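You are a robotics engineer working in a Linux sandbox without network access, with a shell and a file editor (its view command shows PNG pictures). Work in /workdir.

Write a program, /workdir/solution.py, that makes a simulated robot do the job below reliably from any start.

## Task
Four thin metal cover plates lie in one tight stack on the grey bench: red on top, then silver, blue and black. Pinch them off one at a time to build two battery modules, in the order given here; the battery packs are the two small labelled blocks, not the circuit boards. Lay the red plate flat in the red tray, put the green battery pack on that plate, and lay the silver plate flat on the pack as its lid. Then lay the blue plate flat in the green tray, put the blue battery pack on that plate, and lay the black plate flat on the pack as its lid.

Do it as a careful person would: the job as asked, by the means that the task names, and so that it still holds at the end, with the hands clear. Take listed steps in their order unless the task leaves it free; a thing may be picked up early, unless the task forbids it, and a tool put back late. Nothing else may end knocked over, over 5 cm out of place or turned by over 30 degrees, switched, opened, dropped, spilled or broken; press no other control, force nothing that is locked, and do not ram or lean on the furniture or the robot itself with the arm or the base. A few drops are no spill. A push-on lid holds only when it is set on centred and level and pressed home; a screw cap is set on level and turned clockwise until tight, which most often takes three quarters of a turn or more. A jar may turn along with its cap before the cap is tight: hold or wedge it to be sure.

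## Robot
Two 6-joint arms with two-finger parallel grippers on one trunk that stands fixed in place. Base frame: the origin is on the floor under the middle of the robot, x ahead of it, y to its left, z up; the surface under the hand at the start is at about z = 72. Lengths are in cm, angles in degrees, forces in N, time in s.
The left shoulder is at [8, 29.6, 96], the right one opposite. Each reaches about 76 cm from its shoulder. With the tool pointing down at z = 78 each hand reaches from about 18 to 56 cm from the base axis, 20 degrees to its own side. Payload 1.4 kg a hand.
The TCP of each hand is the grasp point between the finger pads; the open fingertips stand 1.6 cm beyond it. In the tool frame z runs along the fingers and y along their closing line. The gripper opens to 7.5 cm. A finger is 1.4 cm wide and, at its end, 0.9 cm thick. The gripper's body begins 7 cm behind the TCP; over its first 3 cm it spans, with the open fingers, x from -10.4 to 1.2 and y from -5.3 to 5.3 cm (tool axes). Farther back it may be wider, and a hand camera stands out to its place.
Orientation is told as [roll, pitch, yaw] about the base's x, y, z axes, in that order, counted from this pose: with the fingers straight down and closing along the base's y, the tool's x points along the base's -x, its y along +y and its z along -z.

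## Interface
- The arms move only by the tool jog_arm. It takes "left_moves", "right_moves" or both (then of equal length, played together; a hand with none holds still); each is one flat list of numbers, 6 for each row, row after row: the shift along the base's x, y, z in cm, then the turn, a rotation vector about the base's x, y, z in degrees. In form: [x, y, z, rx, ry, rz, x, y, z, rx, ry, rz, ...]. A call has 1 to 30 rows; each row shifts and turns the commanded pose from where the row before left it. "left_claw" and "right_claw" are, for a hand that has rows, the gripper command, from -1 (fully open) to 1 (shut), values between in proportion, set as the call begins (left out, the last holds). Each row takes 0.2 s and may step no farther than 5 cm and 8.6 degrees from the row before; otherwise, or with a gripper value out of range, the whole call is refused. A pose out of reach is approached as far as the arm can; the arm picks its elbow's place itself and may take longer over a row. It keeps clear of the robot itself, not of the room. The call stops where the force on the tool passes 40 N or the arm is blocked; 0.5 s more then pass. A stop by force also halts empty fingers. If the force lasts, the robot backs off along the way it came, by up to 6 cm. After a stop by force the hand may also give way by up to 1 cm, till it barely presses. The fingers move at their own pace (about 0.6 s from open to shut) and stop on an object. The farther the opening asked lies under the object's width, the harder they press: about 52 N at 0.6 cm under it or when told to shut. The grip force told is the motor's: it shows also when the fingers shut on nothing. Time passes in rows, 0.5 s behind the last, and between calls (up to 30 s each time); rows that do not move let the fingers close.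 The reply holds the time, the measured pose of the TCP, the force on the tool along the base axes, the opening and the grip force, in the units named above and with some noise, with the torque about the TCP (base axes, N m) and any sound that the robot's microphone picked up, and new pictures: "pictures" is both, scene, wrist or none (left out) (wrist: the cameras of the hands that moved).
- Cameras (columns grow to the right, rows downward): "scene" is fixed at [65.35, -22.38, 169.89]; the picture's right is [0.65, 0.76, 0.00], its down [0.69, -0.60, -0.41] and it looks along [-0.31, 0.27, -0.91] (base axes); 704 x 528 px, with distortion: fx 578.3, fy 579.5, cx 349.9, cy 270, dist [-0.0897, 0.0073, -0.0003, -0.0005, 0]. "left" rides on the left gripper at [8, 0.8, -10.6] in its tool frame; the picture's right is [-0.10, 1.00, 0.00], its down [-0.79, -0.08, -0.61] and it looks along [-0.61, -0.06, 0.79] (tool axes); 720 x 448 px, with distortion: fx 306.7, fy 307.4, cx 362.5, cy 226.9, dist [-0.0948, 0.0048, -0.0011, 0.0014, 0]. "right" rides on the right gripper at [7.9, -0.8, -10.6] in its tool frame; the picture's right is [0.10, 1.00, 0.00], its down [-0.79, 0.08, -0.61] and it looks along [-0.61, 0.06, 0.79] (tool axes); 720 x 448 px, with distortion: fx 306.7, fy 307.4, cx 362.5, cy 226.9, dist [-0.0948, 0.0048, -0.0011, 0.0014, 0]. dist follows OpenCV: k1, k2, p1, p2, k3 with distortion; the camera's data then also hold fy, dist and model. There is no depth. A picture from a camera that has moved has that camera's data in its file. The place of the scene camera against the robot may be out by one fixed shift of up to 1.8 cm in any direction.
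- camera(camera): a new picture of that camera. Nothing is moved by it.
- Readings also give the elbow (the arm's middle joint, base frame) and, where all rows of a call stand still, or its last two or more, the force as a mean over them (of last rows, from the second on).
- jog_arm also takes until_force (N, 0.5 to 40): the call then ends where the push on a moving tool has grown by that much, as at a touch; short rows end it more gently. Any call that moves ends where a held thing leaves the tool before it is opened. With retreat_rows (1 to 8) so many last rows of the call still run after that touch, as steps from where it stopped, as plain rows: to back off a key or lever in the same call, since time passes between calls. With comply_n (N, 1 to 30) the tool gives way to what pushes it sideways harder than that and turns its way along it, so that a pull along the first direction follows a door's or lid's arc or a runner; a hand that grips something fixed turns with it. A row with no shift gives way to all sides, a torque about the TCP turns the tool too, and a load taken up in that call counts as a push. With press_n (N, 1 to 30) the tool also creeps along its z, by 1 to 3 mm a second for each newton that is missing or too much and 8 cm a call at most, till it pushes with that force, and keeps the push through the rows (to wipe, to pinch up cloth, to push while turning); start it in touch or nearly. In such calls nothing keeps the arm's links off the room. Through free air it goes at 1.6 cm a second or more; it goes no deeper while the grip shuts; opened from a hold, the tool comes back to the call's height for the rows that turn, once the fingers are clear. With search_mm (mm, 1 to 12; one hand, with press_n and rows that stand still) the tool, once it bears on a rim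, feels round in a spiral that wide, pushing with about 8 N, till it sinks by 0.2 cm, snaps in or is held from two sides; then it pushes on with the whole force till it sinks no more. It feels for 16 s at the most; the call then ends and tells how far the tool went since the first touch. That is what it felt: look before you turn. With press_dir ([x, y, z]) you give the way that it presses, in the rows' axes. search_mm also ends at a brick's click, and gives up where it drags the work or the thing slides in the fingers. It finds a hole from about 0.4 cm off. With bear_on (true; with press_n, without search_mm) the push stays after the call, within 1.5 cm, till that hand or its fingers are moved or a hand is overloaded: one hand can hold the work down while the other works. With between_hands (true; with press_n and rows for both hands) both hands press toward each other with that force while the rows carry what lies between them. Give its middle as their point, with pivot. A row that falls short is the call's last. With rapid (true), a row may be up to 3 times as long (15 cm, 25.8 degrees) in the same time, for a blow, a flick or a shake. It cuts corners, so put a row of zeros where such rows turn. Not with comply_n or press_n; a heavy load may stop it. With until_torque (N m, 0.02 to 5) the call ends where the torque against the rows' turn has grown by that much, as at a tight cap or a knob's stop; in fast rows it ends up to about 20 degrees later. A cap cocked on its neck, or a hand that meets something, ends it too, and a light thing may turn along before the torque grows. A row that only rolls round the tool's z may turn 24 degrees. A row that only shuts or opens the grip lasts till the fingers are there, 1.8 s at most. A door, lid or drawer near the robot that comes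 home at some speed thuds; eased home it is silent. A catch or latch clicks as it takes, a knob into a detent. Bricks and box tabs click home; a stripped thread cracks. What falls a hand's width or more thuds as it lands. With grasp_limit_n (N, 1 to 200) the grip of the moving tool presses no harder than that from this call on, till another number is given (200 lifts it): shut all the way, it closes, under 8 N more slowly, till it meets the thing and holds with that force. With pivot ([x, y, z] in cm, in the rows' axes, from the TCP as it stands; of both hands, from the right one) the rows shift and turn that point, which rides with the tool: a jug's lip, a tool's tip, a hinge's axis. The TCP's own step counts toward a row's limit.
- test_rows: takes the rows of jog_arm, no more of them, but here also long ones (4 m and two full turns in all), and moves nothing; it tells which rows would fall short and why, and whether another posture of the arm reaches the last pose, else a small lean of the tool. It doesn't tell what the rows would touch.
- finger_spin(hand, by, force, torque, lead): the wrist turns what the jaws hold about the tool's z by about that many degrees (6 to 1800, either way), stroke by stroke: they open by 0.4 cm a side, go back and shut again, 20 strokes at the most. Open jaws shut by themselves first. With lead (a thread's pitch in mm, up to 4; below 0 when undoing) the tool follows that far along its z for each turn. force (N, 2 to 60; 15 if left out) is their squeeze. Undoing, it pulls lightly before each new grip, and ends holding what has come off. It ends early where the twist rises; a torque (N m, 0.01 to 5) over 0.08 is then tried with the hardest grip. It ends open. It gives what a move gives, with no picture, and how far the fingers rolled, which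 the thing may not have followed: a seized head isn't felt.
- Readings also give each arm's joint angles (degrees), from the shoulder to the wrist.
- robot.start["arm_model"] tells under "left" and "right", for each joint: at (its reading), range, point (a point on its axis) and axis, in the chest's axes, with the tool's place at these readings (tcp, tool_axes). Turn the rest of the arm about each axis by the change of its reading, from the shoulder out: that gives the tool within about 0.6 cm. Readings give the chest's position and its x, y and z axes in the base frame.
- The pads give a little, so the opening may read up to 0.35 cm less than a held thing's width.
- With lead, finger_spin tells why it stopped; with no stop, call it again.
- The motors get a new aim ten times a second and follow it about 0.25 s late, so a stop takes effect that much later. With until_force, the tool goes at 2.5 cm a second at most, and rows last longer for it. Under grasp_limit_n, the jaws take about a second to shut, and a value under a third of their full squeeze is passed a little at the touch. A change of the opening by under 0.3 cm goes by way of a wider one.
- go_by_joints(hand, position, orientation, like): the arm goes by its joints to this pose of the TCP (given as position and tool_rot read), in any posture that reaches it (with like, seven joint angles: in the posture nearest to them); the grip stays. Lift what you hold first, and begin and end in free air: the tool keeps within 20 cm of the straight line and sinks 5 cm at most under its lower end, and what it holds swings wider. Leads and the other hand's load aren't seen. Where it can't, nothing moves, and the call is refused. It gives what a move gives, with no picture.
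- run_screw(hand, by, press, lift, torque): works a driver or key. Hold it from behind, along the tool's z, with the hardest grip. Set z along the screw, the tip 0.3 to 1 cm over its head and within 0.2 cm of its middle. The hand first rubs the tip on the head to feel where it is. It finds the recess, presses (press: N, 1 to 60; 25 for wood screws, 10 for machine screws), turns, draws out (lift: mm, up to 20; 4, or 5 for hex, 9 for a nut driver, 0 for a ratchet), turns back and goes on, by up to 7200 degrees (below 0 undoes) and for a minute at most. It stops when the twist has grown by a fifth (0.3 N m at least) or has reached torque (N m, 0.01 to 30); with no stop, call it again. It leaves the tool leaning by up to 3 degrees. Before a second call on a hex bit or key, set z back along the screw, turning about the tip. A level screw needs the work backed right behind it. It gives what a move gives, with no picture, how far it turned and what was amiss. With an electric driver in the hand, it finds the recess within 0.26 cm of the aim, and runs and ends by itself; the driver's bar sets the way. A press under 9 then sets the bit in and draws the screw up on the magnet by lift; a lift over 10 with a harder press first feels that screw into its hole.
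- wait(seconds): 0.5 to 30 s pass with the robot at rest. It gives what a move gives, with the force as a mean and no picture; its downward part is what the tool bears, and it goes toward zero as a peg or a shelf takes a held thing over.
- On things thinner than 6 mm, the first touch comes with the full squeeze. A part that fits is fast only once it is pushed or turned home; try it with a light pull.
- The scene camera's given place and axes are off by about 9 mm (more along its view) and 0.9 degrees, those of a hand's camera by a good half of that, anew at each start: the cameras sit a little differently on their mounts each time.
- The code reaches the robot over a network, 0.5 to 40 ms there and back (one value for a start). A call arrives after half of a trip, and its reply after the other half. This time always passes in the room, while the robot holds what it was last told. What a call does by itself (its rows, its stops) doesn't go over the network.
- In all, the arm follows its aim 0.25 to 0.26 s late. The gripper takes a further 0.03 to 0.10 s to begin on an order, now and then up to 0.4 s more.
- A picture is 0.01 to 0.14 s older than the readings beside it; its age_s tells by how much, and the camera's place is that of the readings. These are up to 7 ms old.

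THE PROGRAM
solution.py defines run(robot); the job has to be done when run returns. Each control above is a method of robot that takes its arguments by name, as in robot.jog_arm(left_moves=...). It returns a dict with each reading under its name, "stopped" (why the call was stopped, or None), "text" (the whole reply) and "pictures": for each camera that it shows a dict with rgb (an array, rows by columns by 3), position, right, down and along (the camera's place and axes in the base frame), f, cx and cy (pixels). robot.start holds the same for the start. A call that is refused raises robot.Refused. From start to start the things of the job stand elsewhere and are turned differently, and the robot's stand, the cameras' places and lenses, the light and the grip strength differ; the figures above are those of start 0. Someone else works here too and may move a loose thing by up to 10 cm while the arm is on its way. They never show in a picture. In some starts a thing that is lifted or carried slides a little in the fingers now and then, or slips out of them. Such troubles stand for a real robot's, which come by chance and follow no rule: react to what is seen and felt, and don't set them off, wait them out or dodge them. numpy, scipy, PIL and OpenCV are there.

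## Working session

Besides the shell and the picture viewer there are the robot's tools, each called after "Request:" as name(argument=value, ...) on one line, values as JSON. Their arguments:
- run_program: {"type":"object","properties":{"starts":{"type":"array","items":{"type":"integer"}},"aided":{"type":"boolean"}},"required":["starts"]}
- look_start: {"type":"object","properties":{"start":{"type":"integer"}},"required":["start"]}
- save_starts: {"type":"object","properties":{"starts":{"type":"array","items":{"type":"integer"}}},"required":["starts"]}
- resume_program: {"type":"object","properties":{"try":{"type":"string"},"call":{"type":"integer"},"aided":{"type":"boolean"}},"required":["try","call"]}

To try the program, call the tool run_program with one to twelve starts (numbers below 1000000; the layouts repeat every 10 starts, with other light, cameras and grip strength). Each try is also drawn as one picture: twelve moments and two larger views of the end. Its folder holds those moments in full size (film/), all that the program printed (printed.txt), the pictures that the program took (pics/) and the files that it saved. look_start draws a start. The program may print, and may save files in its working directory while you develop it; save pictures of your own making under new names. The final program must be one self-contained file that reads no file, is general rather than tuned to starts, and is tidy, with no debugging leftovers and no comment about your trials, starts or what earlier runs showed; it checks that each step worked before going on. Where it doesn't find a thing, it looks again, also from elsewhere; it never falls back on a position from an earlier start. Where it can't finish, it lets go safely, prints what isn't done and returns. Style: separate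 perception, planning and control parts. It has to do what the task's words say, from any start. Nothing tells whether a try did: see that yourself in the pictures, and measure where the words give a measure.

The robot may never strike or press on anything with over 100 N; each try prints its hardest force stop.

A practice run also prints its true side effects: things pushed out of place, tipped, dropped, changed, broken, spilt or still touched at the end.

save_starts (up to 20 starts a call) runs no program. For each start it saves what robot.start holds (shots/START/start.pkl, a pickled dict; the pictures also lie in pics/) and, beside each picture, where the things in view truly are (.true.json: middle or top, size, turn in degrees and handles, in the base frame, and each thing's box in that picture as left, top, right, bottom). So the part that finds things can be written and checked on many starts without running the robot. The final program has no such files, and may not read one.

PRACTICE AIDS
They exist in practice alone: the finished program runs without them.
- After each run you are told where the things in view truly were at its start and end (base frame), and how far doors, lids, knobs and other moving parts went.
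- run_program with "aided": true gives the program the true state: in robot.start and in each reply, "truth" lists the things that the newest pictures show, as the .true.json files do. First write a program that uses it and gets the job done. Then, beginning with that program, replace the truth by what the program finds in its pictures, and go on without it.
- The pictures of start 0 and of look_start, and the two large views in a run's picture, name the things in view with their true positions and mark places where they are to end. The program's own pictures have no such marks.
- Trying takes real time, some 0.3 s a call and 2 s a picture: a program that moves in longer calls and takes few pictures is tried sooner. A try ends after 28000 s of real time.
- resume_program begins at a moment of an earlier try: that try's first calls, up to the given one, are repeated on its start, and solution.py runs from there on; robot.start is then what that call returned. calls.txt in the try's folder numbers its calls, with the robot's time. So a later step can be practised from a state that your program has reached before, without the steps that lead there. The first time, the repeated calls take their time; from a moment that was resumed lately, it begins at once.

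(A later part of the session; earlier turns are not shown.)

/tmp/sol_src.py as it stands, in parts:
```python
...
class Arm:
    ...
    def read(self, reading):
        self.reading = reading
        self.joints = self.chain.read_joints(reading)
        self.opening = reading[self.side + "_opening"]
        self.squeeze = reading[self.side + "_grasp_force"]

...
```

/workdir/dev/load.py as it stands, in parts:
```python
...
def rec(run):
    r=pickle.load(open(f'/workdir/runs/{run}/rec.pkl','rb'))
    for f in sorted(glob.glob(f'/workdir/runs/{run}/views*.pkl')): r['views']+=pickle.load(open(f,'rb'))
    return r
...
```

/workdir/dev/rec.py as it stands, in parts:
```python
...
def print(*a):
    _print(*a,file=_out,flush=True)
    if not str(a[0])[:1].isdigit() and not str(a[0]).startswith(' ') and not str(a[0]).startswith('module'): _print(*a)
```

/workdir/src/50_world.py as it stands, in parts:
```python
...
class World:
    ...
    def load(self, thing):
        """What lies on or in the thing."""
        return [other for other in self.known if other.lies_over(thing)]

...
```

Request:
run_program(starts=[220,221,222,223,224,225,226,227,228,229], aided=true)

```text
start 220: the program ran to its end; ended at 640 s after 350 calls; force stops 0; side effects: none; picture: runs/040_start220/film.png
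truly, at the start (base frame, cm): aluminium plate middle [44.0, -27.0, 72.7], turned -90.0 degrees; red rework tray middle [46.4, 4.5, 73.2], turned 173.0 degrees; battery pack middle [43.0, 22.5, 73.1], turned -158.0 degrees; aluminium plate middle [44.0, -27.0, 72.5], turned -90.0 degrees; aluminium plate middle [44.0, -27.0, 72.3], turned -90.0 degrees; green pass tray middle [42.0, -13.0, 73.2], turned 0.0 degrees; battery pack middle [56.1, 25.4, 73.1], turned -132.0 degrees; inspect button middle [65.0, 37.0, 78.7], slid to -0.0 (shut 0.0, open 0.4); engrave button middle [65.0, 45.0, 78.7], slid to -0.0 (shut 0.0, open 0.4); reset button middle [73.0, 34.5, 78.7], slid to -0.0 (shut 0.0, open 0.4); test button middle [59.2, -44.0, 77.2], slid to -0.0 (shut 0.0, open 0.4); flash button middle [59.2, -49.0, 77.2], slid to -0.0 (shut 0.0, open 0.4); main switch middle [65.0, 55.0, 79.1], turned to 0.0 degrees (shut 0.0, open 90.0); circuit board middle [58.0, -27.0, 72.9], turned -86.0 degrees
truly, at the end (base frame, cm): aluminium plate middle [44.4, 4.7, 72.5], turned -67.0 degrees; red rework tray middle [46.4, 4.6, 73.2], turned 173.0 degrees; aluminium plate middle [44.2, 4.9, 74.9], turned -67.0 degrees; aluminium plate middle [41.8, -12.8, 72.5], turned -90.0 degrees; green pass tray middle [42.0, -13.0, 73.2], turned 0.0 degrees; battery pack middle [41.7, -12.5, 73.7], turned -179.0 degrees; aluminium plate middle [41.5, -12.4, 74.9], turned -89.0 degrees; test button middle [59.2, -44.0, 77.2], slid to -0.0 (shut 0.0, open 0.4); engrave button middle [65.0, 45.0, 78.7], slid to -0.0 (shut 0.0, open 0.4); main switch middle [65.0, 55.0, 79.1], turned to 0.0 degrees (shut 0.0, open 90.0); inspect button middle [65.0, 37.0, 78.7], slid to -0.0 (shut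 0.0, open 0.4); circuit board middle [58.0, -27.0, 72.9], turned -86.0 degrees; hex key middle [65.5, -31.0, 72.2], turned -85.0 degrees; tester lid middle [72.8, -52.0, 80.0], turned to -0.0 degrees (shut 0.0, open 100.0)
truly, parts that move: inspect button slides from 0 (shut) to 4 (open) mm: -0 at the start, -0 to -0 on the way, -0 at the end; engrave button slides from 0 (shut) to 4 (open) mm: -0 at the start, -0 to -0 on the way, -0 at the end; reset button slides from 0 (shut) to 4 (open) mm: -0 at the start, -0 to -0 on the way, -0 at the end; test button slides from 0 (shut) to 4 (open) mm: -0 at the start, -0 to -0 on the way, -0 at the end; flash button slides from 0 (shut) to 4 (open) mm: -0 at the start, -0 to -0 on the way, -0 at the end; main switch turns from 0 (shut) to 90 (open) degrees: 0 at the start, 0 to 0 on the way, 0 at the end; tester lid turns from 0 (shut) to 100 (open) degrees: -0 at the start, -0 to -0 on the way, -0 at the end; kitchen scale tare button slides from 0 (shut) to 2 (open) mm: -0 at the start, -0 to -0 on the way, -0 at the end
the right arm stopped: stopped in row 13 (right hand): the held thing left the tool; the commanded pose is now the measured one
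the right arm stopped: stopped in row 9 (right hand): the held thing left the tool; the commanded pose is now the measured one
the right arm stopped: stopped in row 5 (right hand): the held thing left the tool; the commanded pose is now the measured one
end n350 t640 cpu 86

start 221: the program ran to its end; ended at 472 s after 249 calls; force stops 0; side effects: none; picture: runs/040_start221/film.png
truly, at the start (base frame, cm): aluminium plate middle [44.0, -27.0, 72.7], turned -90.0 degrees; red rework tray middle [33.6, 4.8, 73.2], turned -2.0 degrees; battery pack middle [47.9, 22.4, 73.1], turned 20.0 degrees; aluminium plate middle [44.0, -27.0, 72.5], turned -90.0 degrees; aluminium plate middle [44.0, -27.0, 72.3], turned -90.0 degrees; green pass tray middle [42.0, -13.0, 73.2], turned 0.0 degrees; battery pack middle [53.3, 5.0, 73.1], turned 2.0 degrees; aluminium plate middle [44.0, -27.0, 72.1], turned -90.0 degrees; inspect button middle [65.0, 37.0, 78.7], slid to -0.0 (shut 0.0, open 0.4); circuit board middle [58.0, -27.0, 72.9], turned -86.0 degrees; engrave button middle [65.0, 45.0, 78.7], slid to -0.0 (shut 0.0, open 0.4)
truly, at the end (base frame, cm): aluminium plate middle [33.3, 5.1, 72.5], turned -94.0 degrees; red rework tray middle [34.3, 4.8, 73.2], turned -2.0 degrees; aluminium plate middle [33.0, 5.1, 74.9], turned -95.0 degrees; aluminium plate middle [41.8, -12.7, 72.5], turned -90.0 degrees; green pass tray middle [41.8, -13.1, 73.2], turned 0.0 degrees; battery pack middle [41.8, -13.1, 73.7], turned 0.0 degrees; aluminium plate middle [41.7, -13.1, 74.9], turned -90.0 degrees; flash button middle [59.2, -49.0, 77.2], slid to -0.0 (shut 0.0, open 0.4); test button middle [59.2, -44.0, 77.2], slid to -0.0 (shut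 0.0, open 0.4); circuit board middle [58.0, -27.0, 72.9], turned -86.0 degrees; tester lid clamp middle [67.1, -61.8, 81.7], turned to 90.0 degrees (shut 0.0, open 90.0); hex key middle [65.5, -31.0, 72.2], turned -85.0 degrees; tester lid middle [72.8, -52.0, 80.0], turned to -0.0 degrees (shut 0.0, open 100.0)
truly, parts that move: inspect button slides from 0 (shut) to 4 (open) mm: -0 at the start, -0 to -0 on the way, -0 at the end; engrave button slides from 0 (shut) to 4 (open) mm: -0 at the start, -0 to -0 on the way, -0 at the end; main switch turns from 0 (shut) to 90 (open) degrees: 0 at the start, 0 to 0 on the way, 0 at the end; flash button slides from 0 (shut) to 4 (open) mm: -0 at the start, -0 to -0 on the way, -0 at the end; test button slides from 0 (shut) to 4 (open) mm: -0 at the start, -0 to -0 on the way, -0 at the end; tester lid clamp turns from 0 (shut) to 90 (open) degrees: 90 at the start, 90 to 90 on the way, 90 at the end; tester lid turns from 0 (shut) to 100 (open) degrees: -0 at the start, -0 to -0 on the way, -0 at the end; kitchen scale tare button slides from 0 (shut) to 2 (open) mm: -0 at the start, -0 to -0 on the way, -0 at the end
end n249 t472 cpu 82

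start 222: the program ran to its end; ended at 471 s after 254 calls; force stops 0; side effects: none; picture: runs/040_start222/film.png
truly, at the start (base frame, cm): aluminium plate middle [49.0, -27.0, 72.7], turned -90.0 degrees; red rework tray middle [42.8, 13.1, 73.2], turned 45.0 degrees; battery pack middle [42.9, 29.4, 73.1], turned 86.0 degrees; aluminium plate middle [49.0, -27.0, 72.5], turned -90.0 degrees; aluminium plate middle [49.0, -27.0, 72.3], turned -90.0 degrees; green pass tray middle [47.0, -13.0, 73.2], turned 0.0 degrees; battery pack middle [65.0, 20.9, 73.1], turned -110.0 degrees; aluminium plate middle [49.0, -27.0, 72.1], turned -90.0 degrees; flash button middle [64.2, -49.0, 77.2], slid to -0.0 (shut 0.0, open 0.4); test button middle [64.2, -44.0, 77.2], slid to -0.0 (shut 0.0, open 0.4); tester lid clamp middle [72.1, -61.8, 81.7], turned to 90.0 degrees (shut 0.0, open 90.0); circuit board middle [63.0, -27.0, 72.9], turned -86.0 degrees; inspect button middle [70.0, 37.0, 78.7], slid to -0.0 (shut 0.0, open 0.4); hex key middle [70.5, -31.0, 72.2], turned -85.0 degrees
truly, at the end (base frame, cm): aluminium plate middle [40.1, 9.9, 72.5], turned -60.0 degrees; red rework tray middle [42.8, 13.1, 73.2], turned 45.0 degrees; aluminium plate middle [40.0, 9.8, 74.9], turned -61.0 degrees; aluminium plate middle [45.0, -12.7, 72.5], turned -90.0 degrees; green pass tray middle [47.0, -13.0, 73.2], turned 0.0 degrees; battery pack middle [44.9, -13.1, 73.7], turned 180.0 degrees; aluminium plate middle [44.8, -13.0, 74.9], turned -90.0 degrees; flash button middle [64.2, -49.0, 77.2], slid to -0.0 (shut 0.0, open 0.4); test button middle [64.2, -44.0, 77.2], slid to -0.0 (shut 0.0, open 0.4); engrave button middle [70.0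, 45.0, 78.7], slid to -0.0 (shut 0.0, open 0.4); main switch middle [70.0, 55.0, 79.1], turned to 0.0 degrees (shut 0.0, open 90.0); inspect button middle [70.0, 37.0, 78.7], slid to -0.0 (shut 0.0, open 0.4); circuit board middle [63.0, -27.0, 72.9], turned -86.0 degrees; tester lid clamp middle [72.1, -61.8, 81.7], turned to 90.0 degrees (shut 0.0, open 90.0)
truly, parts that move: flash button slides from 0 (shut) to 4 (open) mm: -0 at the start, -0 to -0 on the way, -0 at the end; test button slides from 0 (shut) to 4 (open) mm: -0 at the start, -0 to -0 on the way, -0 at the end; tester lid clamp turns from 0 (shut) to 90 (open) degrees: 90 at the start, 90 to 90 on the way, 90 at the end; inspect button slides from 0 (shut) to 4 (open) mm: -0 at the start, -0 to -0 on the way, -0 at the end; engrave button slides from 0 (shut) to 4 (open) mm: -0 at the start, -0 to -0 on the way, -0 at the end; main switch turns from 0 (shut) to 90 (open) degrees: 0 at the start, 0 to 0 on the way, 0 at the end; reset button slides from 0 (shut) to 4 (open) mm: -0 at the start, -0 to -0 on the way, -0 at the end; kitchen scale tare button slides from 0 (shut) to 2 (open) mm: -0 at the start, -0 to -0 on the way, -0 at the end
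end n254 t471 cpu 55

start 223: the program ran to its end; ended at 457 s after 258 calls; force stops 0; side effects: none; picture: runs/040_start223/film.png
truly, at the start (base frame, cm): aluminium plate middle [44.0, -22.0, 72.7], turned -90.0 degrees; red rework tray middle [32.7, 10.6, 73.2], turned 174.0 degrees; battery pack middle [29.0, 31.6, 73.1], turned 121.0 degrees; aluminium plate middle [44.0, -22.0, 72.5], turned -90.0 degrees; aluminium plate middle [44.0, -22.0, 72.3], turned -90.0 degrees; green pass tray middle [41.4, -6.1, 73.2], turned -178.0 degrees; battery pack middle [57.9, 16.7, 73.1], turned -116.0 degrees; aluminium plate middle [44.0, -22.0, 72.1], turned -90.0 degrees; circuit board middle [58.0, -22.0, 72.9], turned -86.0 degrees; inspect button middle [65.0, 42.0, 78.7], slid to -0.0 (shut 0.0, open 0.4); hex key middle [65.5, -26.0, 72.2], turned -85.0 degrees; test button middle [59.2, -39.0, 77.2], slid to -0.0 (shut 0.0, open 0.4)
truly, at the end (base frame, cm): aluminium plate middle [31.1, 10.7, 72.5], turned -6.0 degrees; red rework tray middle [32.7, 10.4, 73.2], turned 175.0 degrees; aluminium plate middle [31.0, 11.1, 74.9], turned -5.0 degrees; aluminium plate middle [41.4, -5.9, 72.5], turned -88.0 degrees; green pass tray middle [41.5, -6.1, 73.2], turned -178.0 degrees; battery pack middle [41.2, -5.9, 73.7], turned -178.0 degrees; aluminium plate middle [41.0, -5.7, 74.9], turned -88.0 degrees; engrave button middle [65.0, 50.0, 78.7], slid to -0.0 (shut 0.0, open 0.4); inspect button middle [65.0, 42.0, 78.7], slid to -0.0 (shut 0.0, open 0.4); main switch middle [65.0, 60.0, 79.1], turned to 0.0 degrees (shut 0.0, open 90.0); tester lid clamp middle [67.1, -56.8, 81.7], turned to 90.0 degrees (shut 0.0, open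 90.0); circuit board middle [58.0, -22.0, 72.9], turned -86.0 degrees
truly, parts that move: inspect button slides from 0 (shut) to 4 (open) mm: -0 at the start, -0 to -0 on the way, -0 at the end; test button slides from 0 (shut) to 4 (open) mm: -0 at the start, -0 to -0 on the way, -0 at the end; engrave button slides from 0 (shut) to 4 (open) mm: -0 at the start, -0 to -0 on the way, -0 at the end; main switch turns from 0 (shut) to 90 (open) degrees: 0 at the start, 0 to 0 on the way, 0 at the end; flash button slides from 0 (shut) to 4 (open) mm: -0 at the start, -0 to -0 on the way, -0 at the end; tester lid clamp turns from 0 (shut) to 90 (open) degrees: 90 at the start, 90 to 90 on the way, 90 at the end; tester lid turns from 0 (shut) to 100 (open) degrees: -0 at the start, -0 to -0 on the way, -0 at the end; kitchen scale tare button slides from 0 (shut) to 2 (open) mm: -0 at the start, -0 to -0 on the way, -0 at the end
end n258 t457 cpu 50

start 224: the program ran to its end; ended at 445 s after 246 calls; force stops 0; side effects: none; picture: runs/040_start224/film.png
truly, at the start (base frame, cm): aluminium plate middle [44.0, -27.0, 72.7], turned -90.0 degrees; red rework tray middle [36.7, 6.7, 73.2], turned 98.0 degrees; battery pack middle [45.4, 34.8, 73.1], turned -132.0 degrees; aluminium plate middle [44.0, -27.0, 72.5], turned -90.0 degrees; aluminium plate middle [44.0, -27.0, 72.3], turned -90.0 degrees; green pass tray middle [42.0, -13.0, 73.2], turned 0.0 degrees; battery pack middle [52.5, 16.1, 73.1], turned 24.0 degrees; aluminium plate middle [44.0, -27.0, 72.1], turned -90.0 degrees; inspect button middle [65.0, 37.0, 78.7], slid to -0.0 (shut 0.0, open 0.4); engrave button middle [65.0, 45.0, 78.7], slid to -0.0 (shut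 0.0, open 0.4); circuit board middle [58.0, -27.0, 72.9], turned -86.0 degrees; reset button middle [73.0, 34.5, 78.7], slid to -0.0 (shut 0.0, open 0.4)
truly, at the end (base frame, cm): aluminium plate middle [36.4, 7.2, 72.5], turned -82.0 degrees; red rework tray middle [36.7, 6.7, 73.2], turned 98.0 degrees; aluminium plate middle [36.3, 7.3, 74.9], turned -83.0 degrees; aluminium plate middle [41.9, -12.8, 72.5], turned -90.0 degrees; green pass tray middle [42.0, -13.0, 73.2], turned 0.0 degrees; battery pack middle [41.6, -12.9, 73.7], turned 0.0 degrees; aluminium plate middle [41.4, -12.5, 74.9], turned -90.0 degrees; flash button middle [59.2, -49.0, 77.2], slid to -0.0 (shut 0.0, open 0.4); engrave button middle [65.0, 45.0, 78.7], slid to -0.0 (shut 0.0, open 0.4); main switch middle [65.0, 55.0, 79.1], turned to 0.0 degrees (shut 0.0, open 90.0); inspect button middle [65.0, 37.0, 78.7], slid to -0.0 (shut 0.0, open 0.4); circuit board middle [58.0, -27.0, 72.9], turned -86.0 degrees; tester lid clamp middle [67.1, -61.8, 81.7], turned to 90.0 degrees (shut 0.0, open 90.0); hex key middle [65.5, -31.0, 72.2], turned -85.0 degrees; tester lid middle [72.8, -52.0, 80.0], turned to -0.0 degrees (shut 0.0, open 100.0)
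truly, parts that move: inspect button slides from 0 (shut) to 4 (open) mm: -0 at the start, -0 to -0 on the way, -0 at the end; engrave button slides from 0 (shut) to 4 (open) mm: -0 at the start, -0 to -0 on the way, -0 at the end; reset button slides from 0 (shut) to 4 (open) mm: -0 at the start, -0 to -0 on the way, -0 at the end; main switch turns from 0 (shut) to 90 (open) degrees: 0 at the start, 0 to 0 on the way, 0 at the end; flash button slides from 0 (shut) to 4 (open) mm: -0 at the start, -0 to -0 on the way, -0 at the end; test button slides from 0 (shut) to 4 (open) mm: -0 at the start, -0 to -0 on the way, -0 at the end; tester lid clamp turns from 0 (shut) to 90 (open) degrees: 90 at the start, 90 to 90 on the way, 90 at the end; tester lid turns from 0 (shut) to 100 (open) degrees: -0 at the start, -0 to -0 on the way, -0 at the end
end n246 t445 cpu 46

start 225: the program ran to its end; ended at 438 s after 244 calls; force stops 0; side effects: none; picture: runs/040_start225/film.png
truly, at the start (base frame, cm): aluminium plate middle [44.0, -27.0, 72.7], turned -90.0 degrees; red rework tray middle [36.2, 2.9, 73.2], turned 1.0 degrees; battery pack middle [33.4, 20.8, 73.1], turned 143.0 degrees; aluminium plate middle [44.0, -27.0, 72.5], turned -90.0 degrees; aluminium plate middle [44.0, -27.0, 72.3], turned -90.0 degrees; green pass tray middle [42.0, -13.0, 73.2], turned 0.0 degrees; battery pack middle [50.4, 22.6, 73.1], turned -68.0 degrees; aluminium plate middle [44.0, -27.0, 72.1], turned -90.0 degrees; inspect button middle [65.0, 37.0, 78.7], slid to -0.0 (shut 0.0, open 0.4); circuit board middle [58.0, -27.0, 72.9], turned -86.0 degrees; engrave button middle [65.0, 45.0, 78.7], slid to -0.0 (shut 0.0, open 0.4); reset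 button middle [73.0, 34.5, 78.7], slid to -0.0 (shut 0.0, open 0.4)
truly, at the end (base frame, cm): aluminium plate middle [36.5, 2.9, 72.5], turned 1.0 degrees; red rework tray middle [36.2, 2.9, 73.2], turned 1.0 degrees; aluminium plate middle [36.3, 3.3, 74.9], turned 1.0 degrees; aluminium plate middle [39.9, -12.6, 72.5], turned -90.0 degrees; green pass tray middle [42.0, -13.0, 73.2], turned 0.0 degrees; battery pack middle [39.7, -12.6, 73.7], turned -180.0 degrees; aluminium plate middle [39.3, -12.4, 74.9], turned -90.0 degrees; engrave button middle [65.0, 45.0, 78.7], slid to -0.0 (shut 0.0, open 0.4); main switch middle [65.0, 55.0, 79.1], turned to 0.0 degrees (shut 0.0, open 90.0); inspect button middle [65.0, 37.0, 78.7], slid to -0.0 (shut 0.0, open 0.4); circuit board middle [58.0, -27.0, 72.9], turned -86.0 degrees; hex key middle [65.5, -31.0, 72.2], turned -85.0 degrees; tester lid middle [72.8, -52.0, 80.0], turned to -0.0 degrees (shut 0.0, open 100.0)
truly, parts that move: inspect button slides from 0 (shut) to 4 (open) mm: -0 at the start, -0 to -0 on the way, -0 at the end; engrave button slides from 0 (shut) to 4 (open) mm: -0 at the start, -0 to -0 on the way, -0 at the end; reset button slides from 0 (shut) to 4 (open) mm: -0 at the start, -0 to -0 on the way, -0 at the end; main switch turns from 0 (shut) to 90 (open) degrees: 0 at the start, 0 to 0 on the way, 0 at the end; flash button slides from 0 (shut) to 4 (open) mm: -0 at the start, -0 to -0 on the way, -0 at the end; test button slides from 0 (shut) to 4 (open) mm: -0 at the start, -0 to -0 on the way, -0 at the end; tester lid clamp turns from 0 (shut) to 90 (open) degrees: 90 at the start, 90 to 90 on the way, 90 at the end; tester lid turns from 0 (shut) to 100 (open) degrees: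 -0 at the start, -0 to -0 on the way, -0 at the end
the right arm stopped: stopped in row 4 (right hand): the held thing left the tool; the commanded pose is now the measured one
end n244 t438 cpu 52

start 226: the program ran to its end; ended at 526 s after 280 calls; force stops 0; side effects: none; picture: runs/040_start226/film.png
truly, at the start (base frame, cm): aluminium plate middle [44.0, -27.0, 72.7], turned -90.0 degrees; red rework tray middle [43.3, 8.1, 73.2], turned 19.0 degrees; battery pack middle [33.9, 29.2, 73.1], turned 43.0 degrees; aluminium plate middle [44.0, -27.0, 72.5], turned -90.0 degrees; aluminium plate middle [44.0, -27.0, 72.3], turned -90.0 degrees; green pass tray middle [47.2, -12.3, 73.2], turned -4.0 degrees; battery pack middle [60.3, 13.8, 73.1], turned -31.0 degrees; aluminium plate middle [44.0, -27.0, 72.1], turned -90.0 degrees; test button middle [59.2, -44.0, 77.2], slid to -0.0 (shut 0.0, open 0.4); flash button middle [59.2, -49.0, 77.2], slid to -0.0 (shut 0.0, open 0.4); inspect button middle [65.0, 37.0, 78.7], slid to -0.0 (shut 0.0, open 0.4); circuit board middle [58.0, -27.0, 72.9], turned -86.0 degrees; reset button middle [73.0, 34.5, 78.7], slid to -0.0 (shut 0.0, open 0.4); engrave button middle [65.0, 45.0, 78.7], slid to -0.0 (shut 0.0, open 0.4)
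truly, at the end (base frame, cm): aluminium plate middle [41.7, 7.3, 72.5], turned -56.0 degrees; red rework tray middle [43.2, 8.0, 73.2], turned 19.0 degrees; battery pack middle [41.8, 7.3, 73.7], turned 34.0 degrees; aluminium plate middle [41.9, 7.2, 74.9], turned -56.0 degrees; aluminium plate middle [45.4, -12.2, 72.5], turned -4.0 degrees; green pass tray middle [47.2, -12.2, 73.2], turned -4.0 degrees; battery pack middle [45.3, -12.0, 73.7], turned -92.0 degrees; aluminium plate middle [45.3, -12.1, 74.9], turned -1.0 degrees; flash button middle [59.2, -49.0, 77.2], slid to -0.0 (shut 0.0, open 0.4); test button middle [59.2, -44.0, 77.2], slid to -0.0 (shut 0.0, open 0.4); engrave button middle [65.0, 45.0, 78.7], slid to -0.0 (shut 0.0, open 0.4); main switch middle [65.0, 55.0, 79.1], turned to 0.0 degrees (shut 0.0, open 90.0); circuit board middle [58.0, -27.0, 72.9], turned -86.0 degrees; inspect button middle [65.0, 37.0, 78.7], slid to -0.0 (shut 0.0, open 0.4); tester lid clamp middle [67.1, -61.8, 81.7], turned to 90.0 degrees (shut 0.0, open 90.0); hex key middle [65.5, -31.0, 72.2], turned -85.0 degrees
truly, parts that move: test button slides from 0 (shut) to 4 (open) mm: -0 at the start, -0 to -0 on the way, -0 at the end; flash button slides from 0 (shut) to 4 (open) mm: -0 at the start, -0 to -0 on the way, -0 at the end; inspect button slides from 0 (shut) to 4 (open) mm: -0 at the start, -0 to -0 on the way, -0 at the end; reset button slides from 0 (shut) to 4 (open) mm: -0 at the start, -0 to -0 on the way, -0 at the end; engrave button slides from 0 (shut) to 4 (open) mm: -0 at the start, -0 to -0 on the way, -0 at the end; main switch turns from 0 (shut) to 90 (open) degrees: 0 at the start, 0 to 0 on the way, 0 at the end; tester lid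 clamp turns from 0 (shut) to 90 (open) degrees: 90 at the start, 90 to 90 on the way, 90 at the end; kitchen scale tare button slides from 0 (shut) to 2 (open) mm: -0 at the start, -0 to -0 on the way, -0 at the end
the fingers did not close well on the green pack
the green pack is not where it was
end n280 t526 cpu 81

start 227: the program ran to its end; ended at 473 s after 263 calls; force stops 0; side effects: none; picture: runs/040_start227/film.png
truly, at the start (base frame, cm): aluminium plate middle [44.0, -22.0, 72.7], turned -90.0 degrees; red rework tray middle [42.0, 7.0, 73.2], turned 0.0 degrees; battery pack middle [34.2, 20.5, 73.1], turned 45.0 degrees; aluminium plate middle [44.0, -22.0, 72.5], turned -90.0 degrees; aluminium plate middle [44.0, -22.0, 72.3], turned -90.0 degrees; green pass tray middle [42.0, -8.0, 73.2], turned 0.0 degrees; battery pack middle [50.3, 25.2, 73.1], turned -169.0 degrees; aluminium plate middle [44.0, -22.0, 72.1], turned -90.0 degrees; flash button middle [59.2, -44.0, 77.2], slid to -0.0 (shut 0.0, open 0.4); test button middle [59.2, -39.0, 77.2], slid to -0.0 (shut 0.0, open 0.4); inspect button middle [65.0, 42.0, 78.7], slid to -0.0 (shut 0.0, open 0.4)
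truly, at the end (base frame, cm): aluminium plate middle [41.7, 7.1, 72.5], turned -31.0 degrees; red rework tray middle [42.0, 7.0, 73.2], turned 0.0 degrees; battery pack middle [41.9, 7.0, 73.7], turned 59.0 degrees; aluminium plate middle [41.6, 7.4, 74.9], turned -32.0 degrees; aluminium plate middle [40.0, -7.7, 72.5], turned -91.0 degrees; green pass tray middle [42.3, -8.0, 73.2], turned 0.0 degrees; battery pack middle [39.8, -8.0, 73.7], turned 179.0 degrees; aluminium plate middle [39.6, -7.7, 74.9], turned -91.0 degrees; engrave button middle [65.0, 50.0, 78.7], slid to -0.0 (shut 0.0, open 0.4); inspect button middle [65.0, 42.0, 78.7], slid to -0.0 (shut 0.0, open 0.4); tester lid clamp middle [67.1, -56.8, 81.7], turned to 90.0 degrees (shut 0.0, open 90.0); main switch middle [65.0, 60.0, 79.1], turned to 0.0 degrees (shut 0.0, open 90.0); circuit board middle [58.0, -22.0, 72.9], turned -86.0 degrees
truly, parts that move: flash button slides from 0 (shut) to 4 (open) mm: -0 at the start, -0 to -0 on the way, -0 at the end; test button slides from 0 (shut) to 4 (open) mm: -0 at the start, -0 to -0 on the way, -0 at the end; inspect button slides from 0 (shut) to 4 (open) mm: -0 at the start, -0 to -0 on the way, -0 at the end; engrave button slides from 0 (shut) to 4 (open) mm: -0 at the start, -0 to -0 on the way, -0 at the end; main switch turns from 0 (shut) to 90 (open) degrees: 0 at the start, 0 to 0 on the way, 0 at the end; tester lid clamp turns from 0 (shut) to 90 (open) degrees: 90 at the start, 90 to 90 on the way, 90 at the end; tester lid turns from 0 (shut) to 100 (open) degrees: -0 at the start, -0 to -0 on the way, -0 at the end; kitchen scale tare button slides from 0 (shut) to 2 (open) mm: -0 at the start, -0 to -0 on the way, -0 at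 the end
the right hand does not settle
end n263 t473 cpu 55

start 228: the program ran to its end; ended at 512 s after 267 calls; force stops 0; side effects: none; picture: runs/040_start228/film.png
truly, at the start (base frame, cm): aluminium plate middle [44.0, -22.0, 72.7], turned -90.0 degrees; red rework tray middle [36.1, 9.8, 73.2], turned -171.0 degrees; battery pack middle [31.6, 26.1, 73.1], turned 63.0 degrees; aluminium plate middle [44.0, -22.0, 72.5], turned -90.0 degrees; aluminium plate middle [44.0, -22.0, 72.3], turned -90.0 degrees; green pass tray middle [46.3, -7.8, 73.2], turned 174.0 degrees; battery pack middle [53.2, 30.1, 73.1], turned -35.0 degrees; aluminium plate middle [44.0, -22.0, 72.1], turned -90.0 degrees; inspect button middle [65.0, 42.0, 78.7], slid to -0.0 (shut 0.0, open 0.4); engrave button middle [65.0, 50.0, 78.7], slid to -0.0 (shut 0.0, open 0.4); reset button middle [73.0, 39.5, 78.7], slid to -0.0 (shut 0.0, open 0.4); circuit board middle [58.0, -22.0, 72.9], turned -86.0 degrees; kitchen scale tare button middle [80.4, 18.5, 73.9], slid to -0.0 (shut 0.0, open 0.2)
truly, at the end (base frame, cm): aluminium plate middle [35.6, 9.9, 72.5], turned -36.0 degrees; red rework tray middle [36.1, 9.8, 73.2], turned -171.0 degrees; battery pack middle [35.5, 9.9, 73.7], turned 54.0 degrees; aluminium plate middle [35.2, 10.1, 74.9], turned -37.0 degrees; aluminium plate middle [46.8, -7.6, 72.5], turned -6.0 degrees; green pass tray middle [46.3, -7.6, 73.2], turned 174.0 degrees; battery pack middle [46.7, -7.7, 73.7], turned -96.0 degrees; aluminium plate middle [46.9, -7.6, 74.9], turned -7.0 degrees; flash button middle [59.2, -44.0, 77.2], slid to -0.0 (shut 0.0, open 0.4); engrave button middle [65.0, 50.0, 78.7],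 slid to -0.0 (shut 0.0, open 0.4); inspect button middle [65.0, 42.0, 78.7], slid to -0.0 (shut 0.0, open 0.4); main switch middle [65.0, 60.0, 79.1], turned to 0.0 degrees (shut 0.0, open 90.0); tester lid clamp middle [67.1, -56.8, 81.7], turned to 90.0 degrees (shut 0.0, open 90.0); circuit board middle [58.0, -22.0, 72.9], turned -86.0 degrees; tester lid middle [72.8, -47.0, 80.0], turned to -0.0 degrees (shut 0.0, open 100.0); hex key middle [65.5, -26.0, 72.2], turned -85.0 degrees
truly, parts that move: inspect button slides from 0 (shut) to 4 (open) mm: -0 at the start, -0 to -0 on the way, -0 at the end; engrave button slides from 0 (shut) to 4 (open) mm: -0 at the start, -0 to -0 on the way, -0 at the end; reset button slides from 0 (shut) to 4 (open) mm: -0 at the start, -0 to -0 on the way, -0 at the end; kitchen scale tare button slides from 0 (shut) to 2 (open) mm: -0 at the start, -0 to -0 on the way, -0 at the end; main switch turns from 0 (shut) to 90 (open) degrees: 0 at the start, 0 to 0 on the way, 0 at the end; flash button slides from 0 (shut) to 4 (open) mm: -0 at the start, -0 to -0 on the way, -0 at the end; test button slides from 0 (shut) to 4 (open) mm: -0 at the start, -0 to -0 on the way, -0 at the end; tester lid clamp turns from 0 (shut) to 90 (open) degrees: 90 at the start, 90 to 90 on the way, 90 at the end
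the blue pack is not where it was
end n267 t512 cpu 54

start 229: the program ran to its end; ended at 541 s after 296 calls; force stops 0; side effects: none; picture: runs/040_start229/film.png
truly, at the start (base frame, cm): aluminium plate middle [44.0, -27.0, 72.7], turned -90.0 degrees; red rework tray middle [35.9, 5.1, 73.2], turned -179.0 degrees; battery pack middle [39.3, 19.9, 73.1], turned 152.0 degrees; aluminium plate middle [44.0, -27.0, 72.5], turned -90.0 degrees; aluminium plate middle [44.0, -27.0, 72.3], turned -90.0 degrees; green pass tray middle [36.6, -12.0, 73.2], turned 15.0 degrees; battery pack middle [62.1, 17.0, 73.1], turned 180.0 degrees; aluminium plate middle [44.0, -27.0, 72.1], turned -90.0 degrees; test button middle [59.2, -44.0, 77.2], slid to -0.0 (shut 0.0, open 0.4); flash button middle [59.2, -49.0, 77.2], slid to -0.0 (shut 0.0, open 0.4)
truly, at the end (base frame, cm): aluminium plate middle [36.1, 5.3, 72.5], turned 1.0 degrees; red rework tray middle [35.9, 5.4, 73.2], turned -179.0 degrees; aluminium plate middle [35.6, 5.3, 74.9], turned -179.0 degrees; aluminium plate middle [34.6, -12.4, 72.5], turned -135.0 degrees; green pass tray middle [36.8, -12.2, 73.2], turned 15.0 degrees; battery pack middle [34.7, -12.6, 73.7], turned 135.0 degrees; aluminium plate middle [34.3, -12.4, 74.9], turned -135.0 degrees; flash button middle [59.2, -49.0, 77.2], slid to -0.0 (shut 0.0, open 0.4); test button middle [59.2, -44.0, 77.2], slid to -0.0 (shut 0.0, open 0.4); engrave button middle [65.0, 45.0, 78.7], slid to -0.0 (shut 0.0, open 0.4); main switch middle [65.0, 55.0, 79.1], turned to 0.0 degrees (shut 0.0, open 90.0); circuit board middle [58.0, -27.0, 72.9], turned -86.0 degrees; inspect button middle [65.0, 37.0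, 78.7], slid to -0.0 (shut 0.0, open 0.4); tester lid clamp middle [67.1, -61.8, 81.7], turned to 90.0 degrees (shut 0.0, open 90.0); hex key middle [65.5, -31.0, 72.2], turned -85.0 degrees; tester lid middle [72.8, -52.0, 80.0], turned to -0.0 degrees (shut 0.0, open 100.0)
truly, parts that move: test button slides from 0 (shut) to 4 (open) mm: -0 at the start, -0 to -0 on the way, -0 at the end; flash button slides from 0 (shut) to 4 (open) mm: -0 at the start, -0 to -0 on the way, -0 at the end; engrave button slides from 0 (shut) to 4 (open) mm: -0 at the start, -0 to -0 on the way, -0 at the end; main switch turns from 0 (shut) to 90 (open) degrees: 0 at the start, 0 to 0 on the way, 0 at the end; inspect button slides from 0 (shut) to 4 (open) mm: -0 at the start, -0 to -0 on the way, -0 at the end; tester lid clamp turns from 0 (shut) to 90 (open) degrees: 90 at the start, 90 to 90 on the way, 90 at the end; tester lid turns from 0 (shut) to 100 (open) degrees: -0 at the start, -0 to -0 on the way, -0 at the end; kitchen scale tare button slides from 0 (shut) to 2 (open) mm: -0 at the start, -0 to -0 on the way, -0 at the end
the right hand does not settle
DRAG the blue pack n211 [62.18 16.11 72.  ] tilt 0 to [55.61 18.5  72.  ]
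end n296 t541 cpu 77
```

```bash
cd /workdir; cp -r src bak/src_i; for r in 226 227 229; do echo == $r; grep -v 'give\|module cpu' runs/040_start$r/out.txt | awk '/^  look/{v=$2; next} {print v, $0}' | grep -B9 -A6 'not settle\|not close\|DRAG' | cut -c1-150; done
```

```text
== 226
v15   let go n65 t133 [ 0.16  0.2  -0.13  0.37 -0.08  0.1 ]
v16     track the red plate True vis 1.00 sup 1.00 sur 1 err [-0.54 -0.32 -0.  ] yaw -1 tilt 0/0
v16   RESULT the red plate [-0.2  -0.19 -0.    0.03 -0.01 -0.1 ]
v17     track the red plate True vis 1.00 sup 1.00 sur 3 err [-0.57 -0.35 -0.01] yaw -1 tilt 0/0
v17  TAKE the green pack n74 t153 left deep risk 0.0 strain 0.0 [  0.    0.    0.6   0.    0.  180. ]
v18     track the green pack True vis 1.00 sup 0.97 sur 1 err [-0.46 -0.16 -0.  ] yaw 0 tilt 0/0
v19     track the green pack True vis 1.00 sup 1.00 sur 1 err [-0.45 -0.22 -0.  ] yaw 0 tilt 0/0
v20     track the green pack True vis 1.00 sup 0.99 sur 0 err [-0.44 -0.25 -0.  ] yaw 0 tilt 0/0
v20   clasp False n88 t171 [-0.15  0.03 -0.29  0.06  0.19  0.05] 3.28 0.2
v20 the fingers did not close well on the green pack
v21     track the red plate True vis 1.00 sup 1.00 sur 1 err [-0.56 -0.33 -0.01] yaw -1 tilt 0/0
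v21  TAKE the green pack n94 t181 left deep risk 1.6 strain 0.0 [ -1.5   0.    0.6   0.    0.  180. ]
v22     track the green pack False  err [-6.21  7.14 -0.  ] yaw -1 tilt 0/0
v22     seek the green pack  True cpu 2.0 merit 0.99 vis 1.00 at [39.25 21.53 72.  ] err [-0.46 -0.29  0.  ] yaw -1 tilt 0/0
v22 the green pack is not where it was
v22  FIND the green pack n97 [35.24 43.24 17.51 25.51]
== 227
v39   let go n185 t336 [-0.12 -0.23 -0.05 -0.45  0.6   0.02]
v40     track the blue pack True vis 0.74 sup 0.96 sur 1 err [ 1.12 -0.67 -0.02] yaw -1 tilt 0/0
v40   RESULT the blue pack [  0.     0.2   -0.     0.04  -0.03 179.91]
v41     track the blue pack True vis 0.70 sup 0.95 sur 1 err [ 1.12 -0.73 -0.02] yaw -0 tilt 0/0
v41  TAKE the black plate n194 t356 right shallow risk 0.6 strain 0.0 [0.  0.  0.1 0.  0.  0. ]
v42     track the black plate True vis 1.00 sup 1.00 sur 1 err [ 0.99 -0.99 -0.  ] yaw -1 tilt 0/0
v43     track the black plate True vis 1.00 sup 1.00 sur 4 err [ 0.96 -0.99 -0.  ] yaw -1 tilt 0/0
v44     track the black plate True vis 0.91 sup 0.96 sur 3 err [ 0.96 -0.96 -0.  ] yaw -1 tilt 0/0
v44   felt -0.24 deeper 0.00 [ 0.    0.   -0.24  0.47 -0.    0.  ]
v44 the right hand does not settle
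v45     track the blue pack True vis 0.71 sup 0.91 sur 1 err [ 1.1  -0.76 -0.02] yaw -0 tilt 0/0
v45  TAKE the black plate n223 t400 right shallow risk 1.0 strain 0.0 [0.8 0.  0.1 0.  0.  0. ]
v46     track the black plate True vis 1.00 sup 1.00 sur 2 err [ 0.97 -0.96 -0.  ] yaw -1 tilt 0/0
v47     track the black plate True vis 1.00 sup 1.00 sur 3 err [ 0.97 -0.96 -0.  ] yaw -1 tilt 0/0
v48     track the black plate True vis 0.88 sup 1.00 sur 2 err [ 0.96 -0.95 -0.01] yaw -1 tilt 0/0
v48   felt -0.20 deeper 0.00 [ 0.    0.   -0.2  -0.02  0.    0.  ]
== 229
v21   let go n94 t168 [-0.16  0.16 -0.11  0.34  0.37  0.13]
v22     track the green pack True vis 1.00 sup 0.96 sur 0 err [-0.17 -0.62 -0.  ] yaw -0 tilt 0/0
v22   RESULT the green pack [ 0.2  -0.16  0.   -0.01 -0.03  0.05]
v23     track the green pack True vis 1.00 sup 0.99 sur 1 err [-0.2  -0.61 -0.  ] yaw -0 tilt 0/0
v23  TAKE the silver plate n103 t186 right shallow risk 0.6 strain 0.0 [  0.    0.    0.1   0.    0.  180. ]
v24     track the silver plate True vis 1.00 sup 1.00 sur 1 err [-0.58 -0.52  0.  ] yaw -1 tilt 0/0
v25     track the silver plate True vis 1.00 sup 0.99 sur 5 err [-0.6  -0.46 -0.  ] yaw -1 tilt 0/0
v26     track the silver plate True vis 0.86 sup 1.00 sur 3 err [-0.61 -0.48 -0.  ] yaw -1 tilt 0/0
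v26   felt 0.17 deeper 0.00 [ 0.   -0.    0.17  0.19 -0.    0.  ]
v26 the right hand does not settle
v27     track the green pack True vis 1.00 sup 0.99 sur 0 err [-0.2  -0.65 -0.  ] yaw -0 tilt 0/0
v27  TAKE the silver plate n134 t241 right shallow risk 0.6 strain 0.0 [0.  0.  0.1 0.  0.  0. ]
v28     track the silver plate True vis 1.00 sup 0.94 sur 6 err [-0.58 -0.57 -0.01] yaw -1 tilt 0/0
v29     track the silver plate True vis 1.00 sup 0.97 sur 2 err [-0.58 -0.59 -0.01] yaw -1 tilt 0/0
v30     track the silver plate True vis 0.93 sup 0.95 sur 0 err [-0.56 -0.62 -0.02] yaw -1 tilt 0/0
v30   felt 0.18 deeper 0.00 [-0.    0.    0.18 -0.17  0.   -0.  ]
--
v35     track the blue plate True vis 1.00 sup 1.00 sur 0 err [-0.54 -0.74  0.  ] yaw -1 tilt 0/0
v36     track the blue plate True vis 1.00 sup 1.00 sur 3 err [-0.52 -0.73  0.  ] yaw -1 tilt 0/0
v36   felt 0.13 deeper 0.00 [ 0.    0.    0.13 -0.64  0.    0.  ]
v36     shut [ 0.09 -0.02 -0.02] 4.91 17.2
v36   pinch True n194 t335 [ 0.09 -0.02 -0.02 -0.09 -0.05  0.15] 4.91 17.2
v38   let go n204 t350 [-0.1   0.15 -0.09  0.16  0.62 -0.01]
v39     track the blue plate True vis 1.00 sup 0.86 sur 1 err [-0.41 -0.62 -0.  ] yaw -0 tilt 0/0
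v39   RESULT the blue plate [-0.09  0.11 -0.01  0.01  0.15  0.63]
v40   dragplan the blue pack   cpu 15.9 ('left', array([  0.27,   0.62,   2.2 ,  23.79, -23.35,  88.78]))
v40 DRAG the blue pack n211 [62.18 16.11 72.  ] tilt 0 to [55.61 18.5  72.  ]
v41     track the blue pack True vis 1.00 sup 0.99 sur 0 err [ 0.07 -0.81 -0.  ] yaw -1 tilt 0/0
v42     track the blue pack True vis 1.00 sup 0.85 sur 3 err [ 0.08 -0.73 -0.  ] yaw -1 tilt 0/0
v42  FIND the blue pack n222 [51.61 59.61 14.5  22.5 ]
v43     seek the blue pack  True cpu 1.2 merit 0.99 vis 1.00 at [59.63 17.18 72.  ] err [ 0.12 -0.53  0.  ] yaw -0 tilt 0/0
v44     track the blue pack True vis 1.00 sup 0.99 sur 5 err [ 0.09 -0.7  -0.  ] yaw -0 tilt 0/0
v45     track the blue plate True vis 1.00 sup 0.87 sur 2 err [-0.44 -0.63 -0.  ] yaw -0 tilt 0/0
```

```bash
cd /workdir; cat > /tmp/z.py <<'EOF'
exec(open('/workdir/dev/load.py').read())
for run,a,b in (('040_start227',208,218),('040_start229',116,128),('039_start216',440,470)):
    r=rec(run); print(run)
    for n in range(a-4,b+1):
        name,k,o=r['log'][n-1]
        if name!='jog_arm': print(n,name); continue
        print(n,len(k.get('right_moves',[]))//6,k.get('right_claw'),np.array(o['right_position']),np.array(o['right_joint angles'])[[0,1,3,4,5,6]],o['right_opening'])
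EOF
python3 /tmp/z.py | cut -c1-130
```

```text
040_start227
204 3 None [ 43.13 -22.12  74.25] [ 18.1  44.8  99.7  36.   90.1 -66.7] 4.38
205 5 None [ 42.74 -22.17  74.93] [ 18.3  43.9  99.6  37.9  90.1 -66.7] 4.38
206 1 -0.17333333333333334 [ 42.77 -22.21  74.93] [ 18.2  43.9  99.6  37.9  90.1 -66.7] 4.38
207 9 None [ 44.23 -22.05  73.96] [ 18.3  44.2 101.8  30.5  91.3 -66.7] 4.38
208 2 None [ 44.22 -22.06  73.92] [ 18.3  44.3 101.8  30.4  91.5 -66.6] 4.38
209 3 None [ 44.53 -21.93  74.35] [ 18.3  43.5 102.   30.1  91.5 -66.6] 4.38
210 5 None [ 44.21 -22.07  75.03] [ 18.3  42.5 102.   31.8  91.3 -66.6] 4.38
211 1 -0.6533333333333333 [ 44.12 -22.07  75.03] [ 18.3  42.5 101.9  32.1  91.4 -66.6] 6.23
212 camera
213 10 None [ 43.58 -22.13  73.77] [ 18.2  45.1 100.7  33.2  90.8 -67. ] 6.23
214 10 None [ 43.63 -22.16  73.81] [ 18.1  45.2 100.4  33.5  90.7 -67. ] 6.23
215 10 None [ 43.82 -22.08  73.8 ] [ 18.1  45.1 100.4  33.   90.6 -67. ] 6.23
216 10 None [ 43.7  -22.17  73.88] [ 18.1  45.  100.4  33.4  90.6 -67. ] 6.23
217 10 None [ 43.9  -22.07  73.84] [ 18.1  45.3 100.   33.4  90.6 -67.1] 6.23
218 1 -0.9813333333333334 [ 43.93 -22.06  73.85] [ 18.1  45.3 100.   33.4  90.6 -67.1] 7.4
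040_start229
112 3 None [ 44.52 -26.71  74.57] [ -1.4  40.9 106.3  30.3  90.6  87.1] 4.39
113 5 None [ 44.2  -26.74  75.3 ] [ -1.4  39.7 106.2  32.2  90.6  87.1] 4.39
114 1 -0.17333333333333334 [ 44.2  -26.74  75.3 ] [ -1.4  39.7 106.2  32.2  90.6  87.1] 4.39
115 9 None [ 42.96 -26.64  74.27] [ -1.3  42.4 104.3  36.1  90.6  87.1] 4.39
116 2 None [ 42.98 -26.69  74.15] [ -1.4  42.6 104.2  36.   90.6  87.1] 4.4
117 3 None [ 43.23 -26.6   74.59] [ -1.3  41.9 104.2  36.1  90.6  87.2] 4.4
118 5 None [ 43.04 -26.7   75.39] [ -1.5  40.7 104.2  37.6  90.5  87.1] 4.4
119 1 -0.6533333333333333 [ 42.83 -26.67  75.46] [ -1.4  40.7 104.   38.4  90.5  87.1] 6.2
120 camera
121 10 None [ 43.83 -26.79  74.06] [ -1.5  42.1 105.5  32.3  90.6  87.1] 6.2
122 10 None [ 43.83 -26.78  74.02] [ -1.5  42.2 105.3  32.4  90.6  86.9] 6.2
123 10 None [ 43.65 -26.73  73.95] [ -1.4  42.3 105.4  32.5  90.7  86.9] 6.2
124 10 None [ 43.84 -26.78  74.08] [ -1.5  42.2 105.2  32.7  90.7  86.9] 6.2
125 10 None [ 43.75 -26.69  74.08] [ -1.3  42.1 105.4  32.6  90.7  86.9] 6.2
126 10 None [ 43.81 -26.73  74.03] [ -1.4  42.2 105.3  32.5  90.7  86.9] 6.2
127 10 None [ 43.88 -26.83  74.06] [ -1.5  42.2 105.3  32.5  90.7  86.9] 6.2
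128 10 None [ 43.93 -26.78  74.09] [ -1.5  42.3 105.   32.7  90.6  86.9] 6.2
039_start216
436 27 None [ 42.08 -12.05  80.83] [24.4 45.9 79.9 54.4 91.6 25.4] 7.52
437 1 -1.0 [ 42.08 -12.06  80.83] [24.4 45.9 79.9 54.4 91.6 25.4] 7.52
438 camera
439 9 None [44.12 -6.6  80.08] [28.  55.2 64.4 62.9 93.5 59.3] 7.52
440 1 -0.6533333333333333 [44.26 -6.5  80.02] [28.  55.5 63.8 63.1 93.5 59.7] 6.2
441 camera
442 5 None [44.11 -6.64 78.47] [28.  56.1 66.4 59.8 93.8 59.9] 6.2
443 camera
444 10 None [44.19 -6.59 76.15] [28.1 58.5 67.3 56.4 93.8 59.9] 6.2
445 10 None [44.16 -6.61 76.17] [28.  58.5 67.4 56.4 93.7 59.9] 6.2
446 10 None [44.22 -6.65 76.15] [27.9 58.7 66.9 56.8 93.7 59.7] 6.19
447 10 None [44.18 -6.65 76.15] [28.  58.7 67.  56.8 93.8 59.7] 6.19
448 10 None [44.17 -6.61 76.14] [28.1 58.7 67.  56.7 93.8 59.7] 6.19
449 1 -0.9706666666666668 [44.11 -6.72 76.21] [28.  58.7 67.  57.1 93.8 59.7] 7.41
450 3 None [44.59 -6.38 76.52] [28.1 57.9 67.6 55.5 93.8 59.7] 7.41
451 8 None [44.01 -6.76 79.45] [28.  55.4 65.6 61.8 93.8 59.7] 7.41
452 11 None [ 48.55 -12.44  80.99] [21.  61.3 50.8 68.1 91.7 22.3] 7.41
453 1 -1.0 [ 48.55 -12.44  80.99] [21.  61.3 50.8 68.1 91.7 22.3] 7.41
454 camera
455 30 None [44.35 -6.61 80.11] [  38.    47.    80.5   55.4   93.4 -108.1] 7.41
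456 4 None [44.3  -6.46 80.05] [  38.1   46.8   80.7   55.3   93.3 -110.1] 7.41
457 1 -0.6533333333333333 [44.23 -6.39 80.07] [  38.2   46.9   80.7   55.3   93.3 -110.1] 6.2
458 camera
459 5 None [44.12 -6.6  78.66] [  38.1   48.1   81.9   53.3   93.3 -110. ] 6.2
460 camera
461 10 None [44.32 -6.38 76.41] [  38.1   50.7   82.8   49.2   93.3 -110. ] 6.2
462 10 None [44.22 -6.46 76.39] [  38.2   50.8   82.6   49.7   93.5 -109.8] 6.2
463 10 None [44.47 -6.42 76.41] [  38.1   50.9   82.5   49.2   93.5 -109.8] 6.2
464 10 None [44.26 -6.37 76.39] [  38.4   50.8   82.7   49.4   93.8 -109.8] 6.2
465 10 None [44.32 -6.48 76.38] [  38.2   51.    82.4   49.7   93.7 -110.1] 6.2
466 1 -0.9733333333333334 [44.3  -6.47 76.43] [  38.2   51.    82.3   49.8   93.8 -110.1] 7.38
467 3 None [44.54 -6.26 76.59] [  38.2   50.5   82.8   48.8   93.6 -110.1] 7.38
468 8 None [44.12 -6.45 79.64] [  38.4   47.3   81.    55.    93.7 -110.1] 7.38
469 30 None [ 34.04 -45.06  90.36] [-23.7  21.3  97.   62.2  92.8 -23. ] 7.38
470 9 None [ 29.51 -48.1   92.32] [-35.1  16.3  99.1  64.8  92.6  -7.1] 7.38
```

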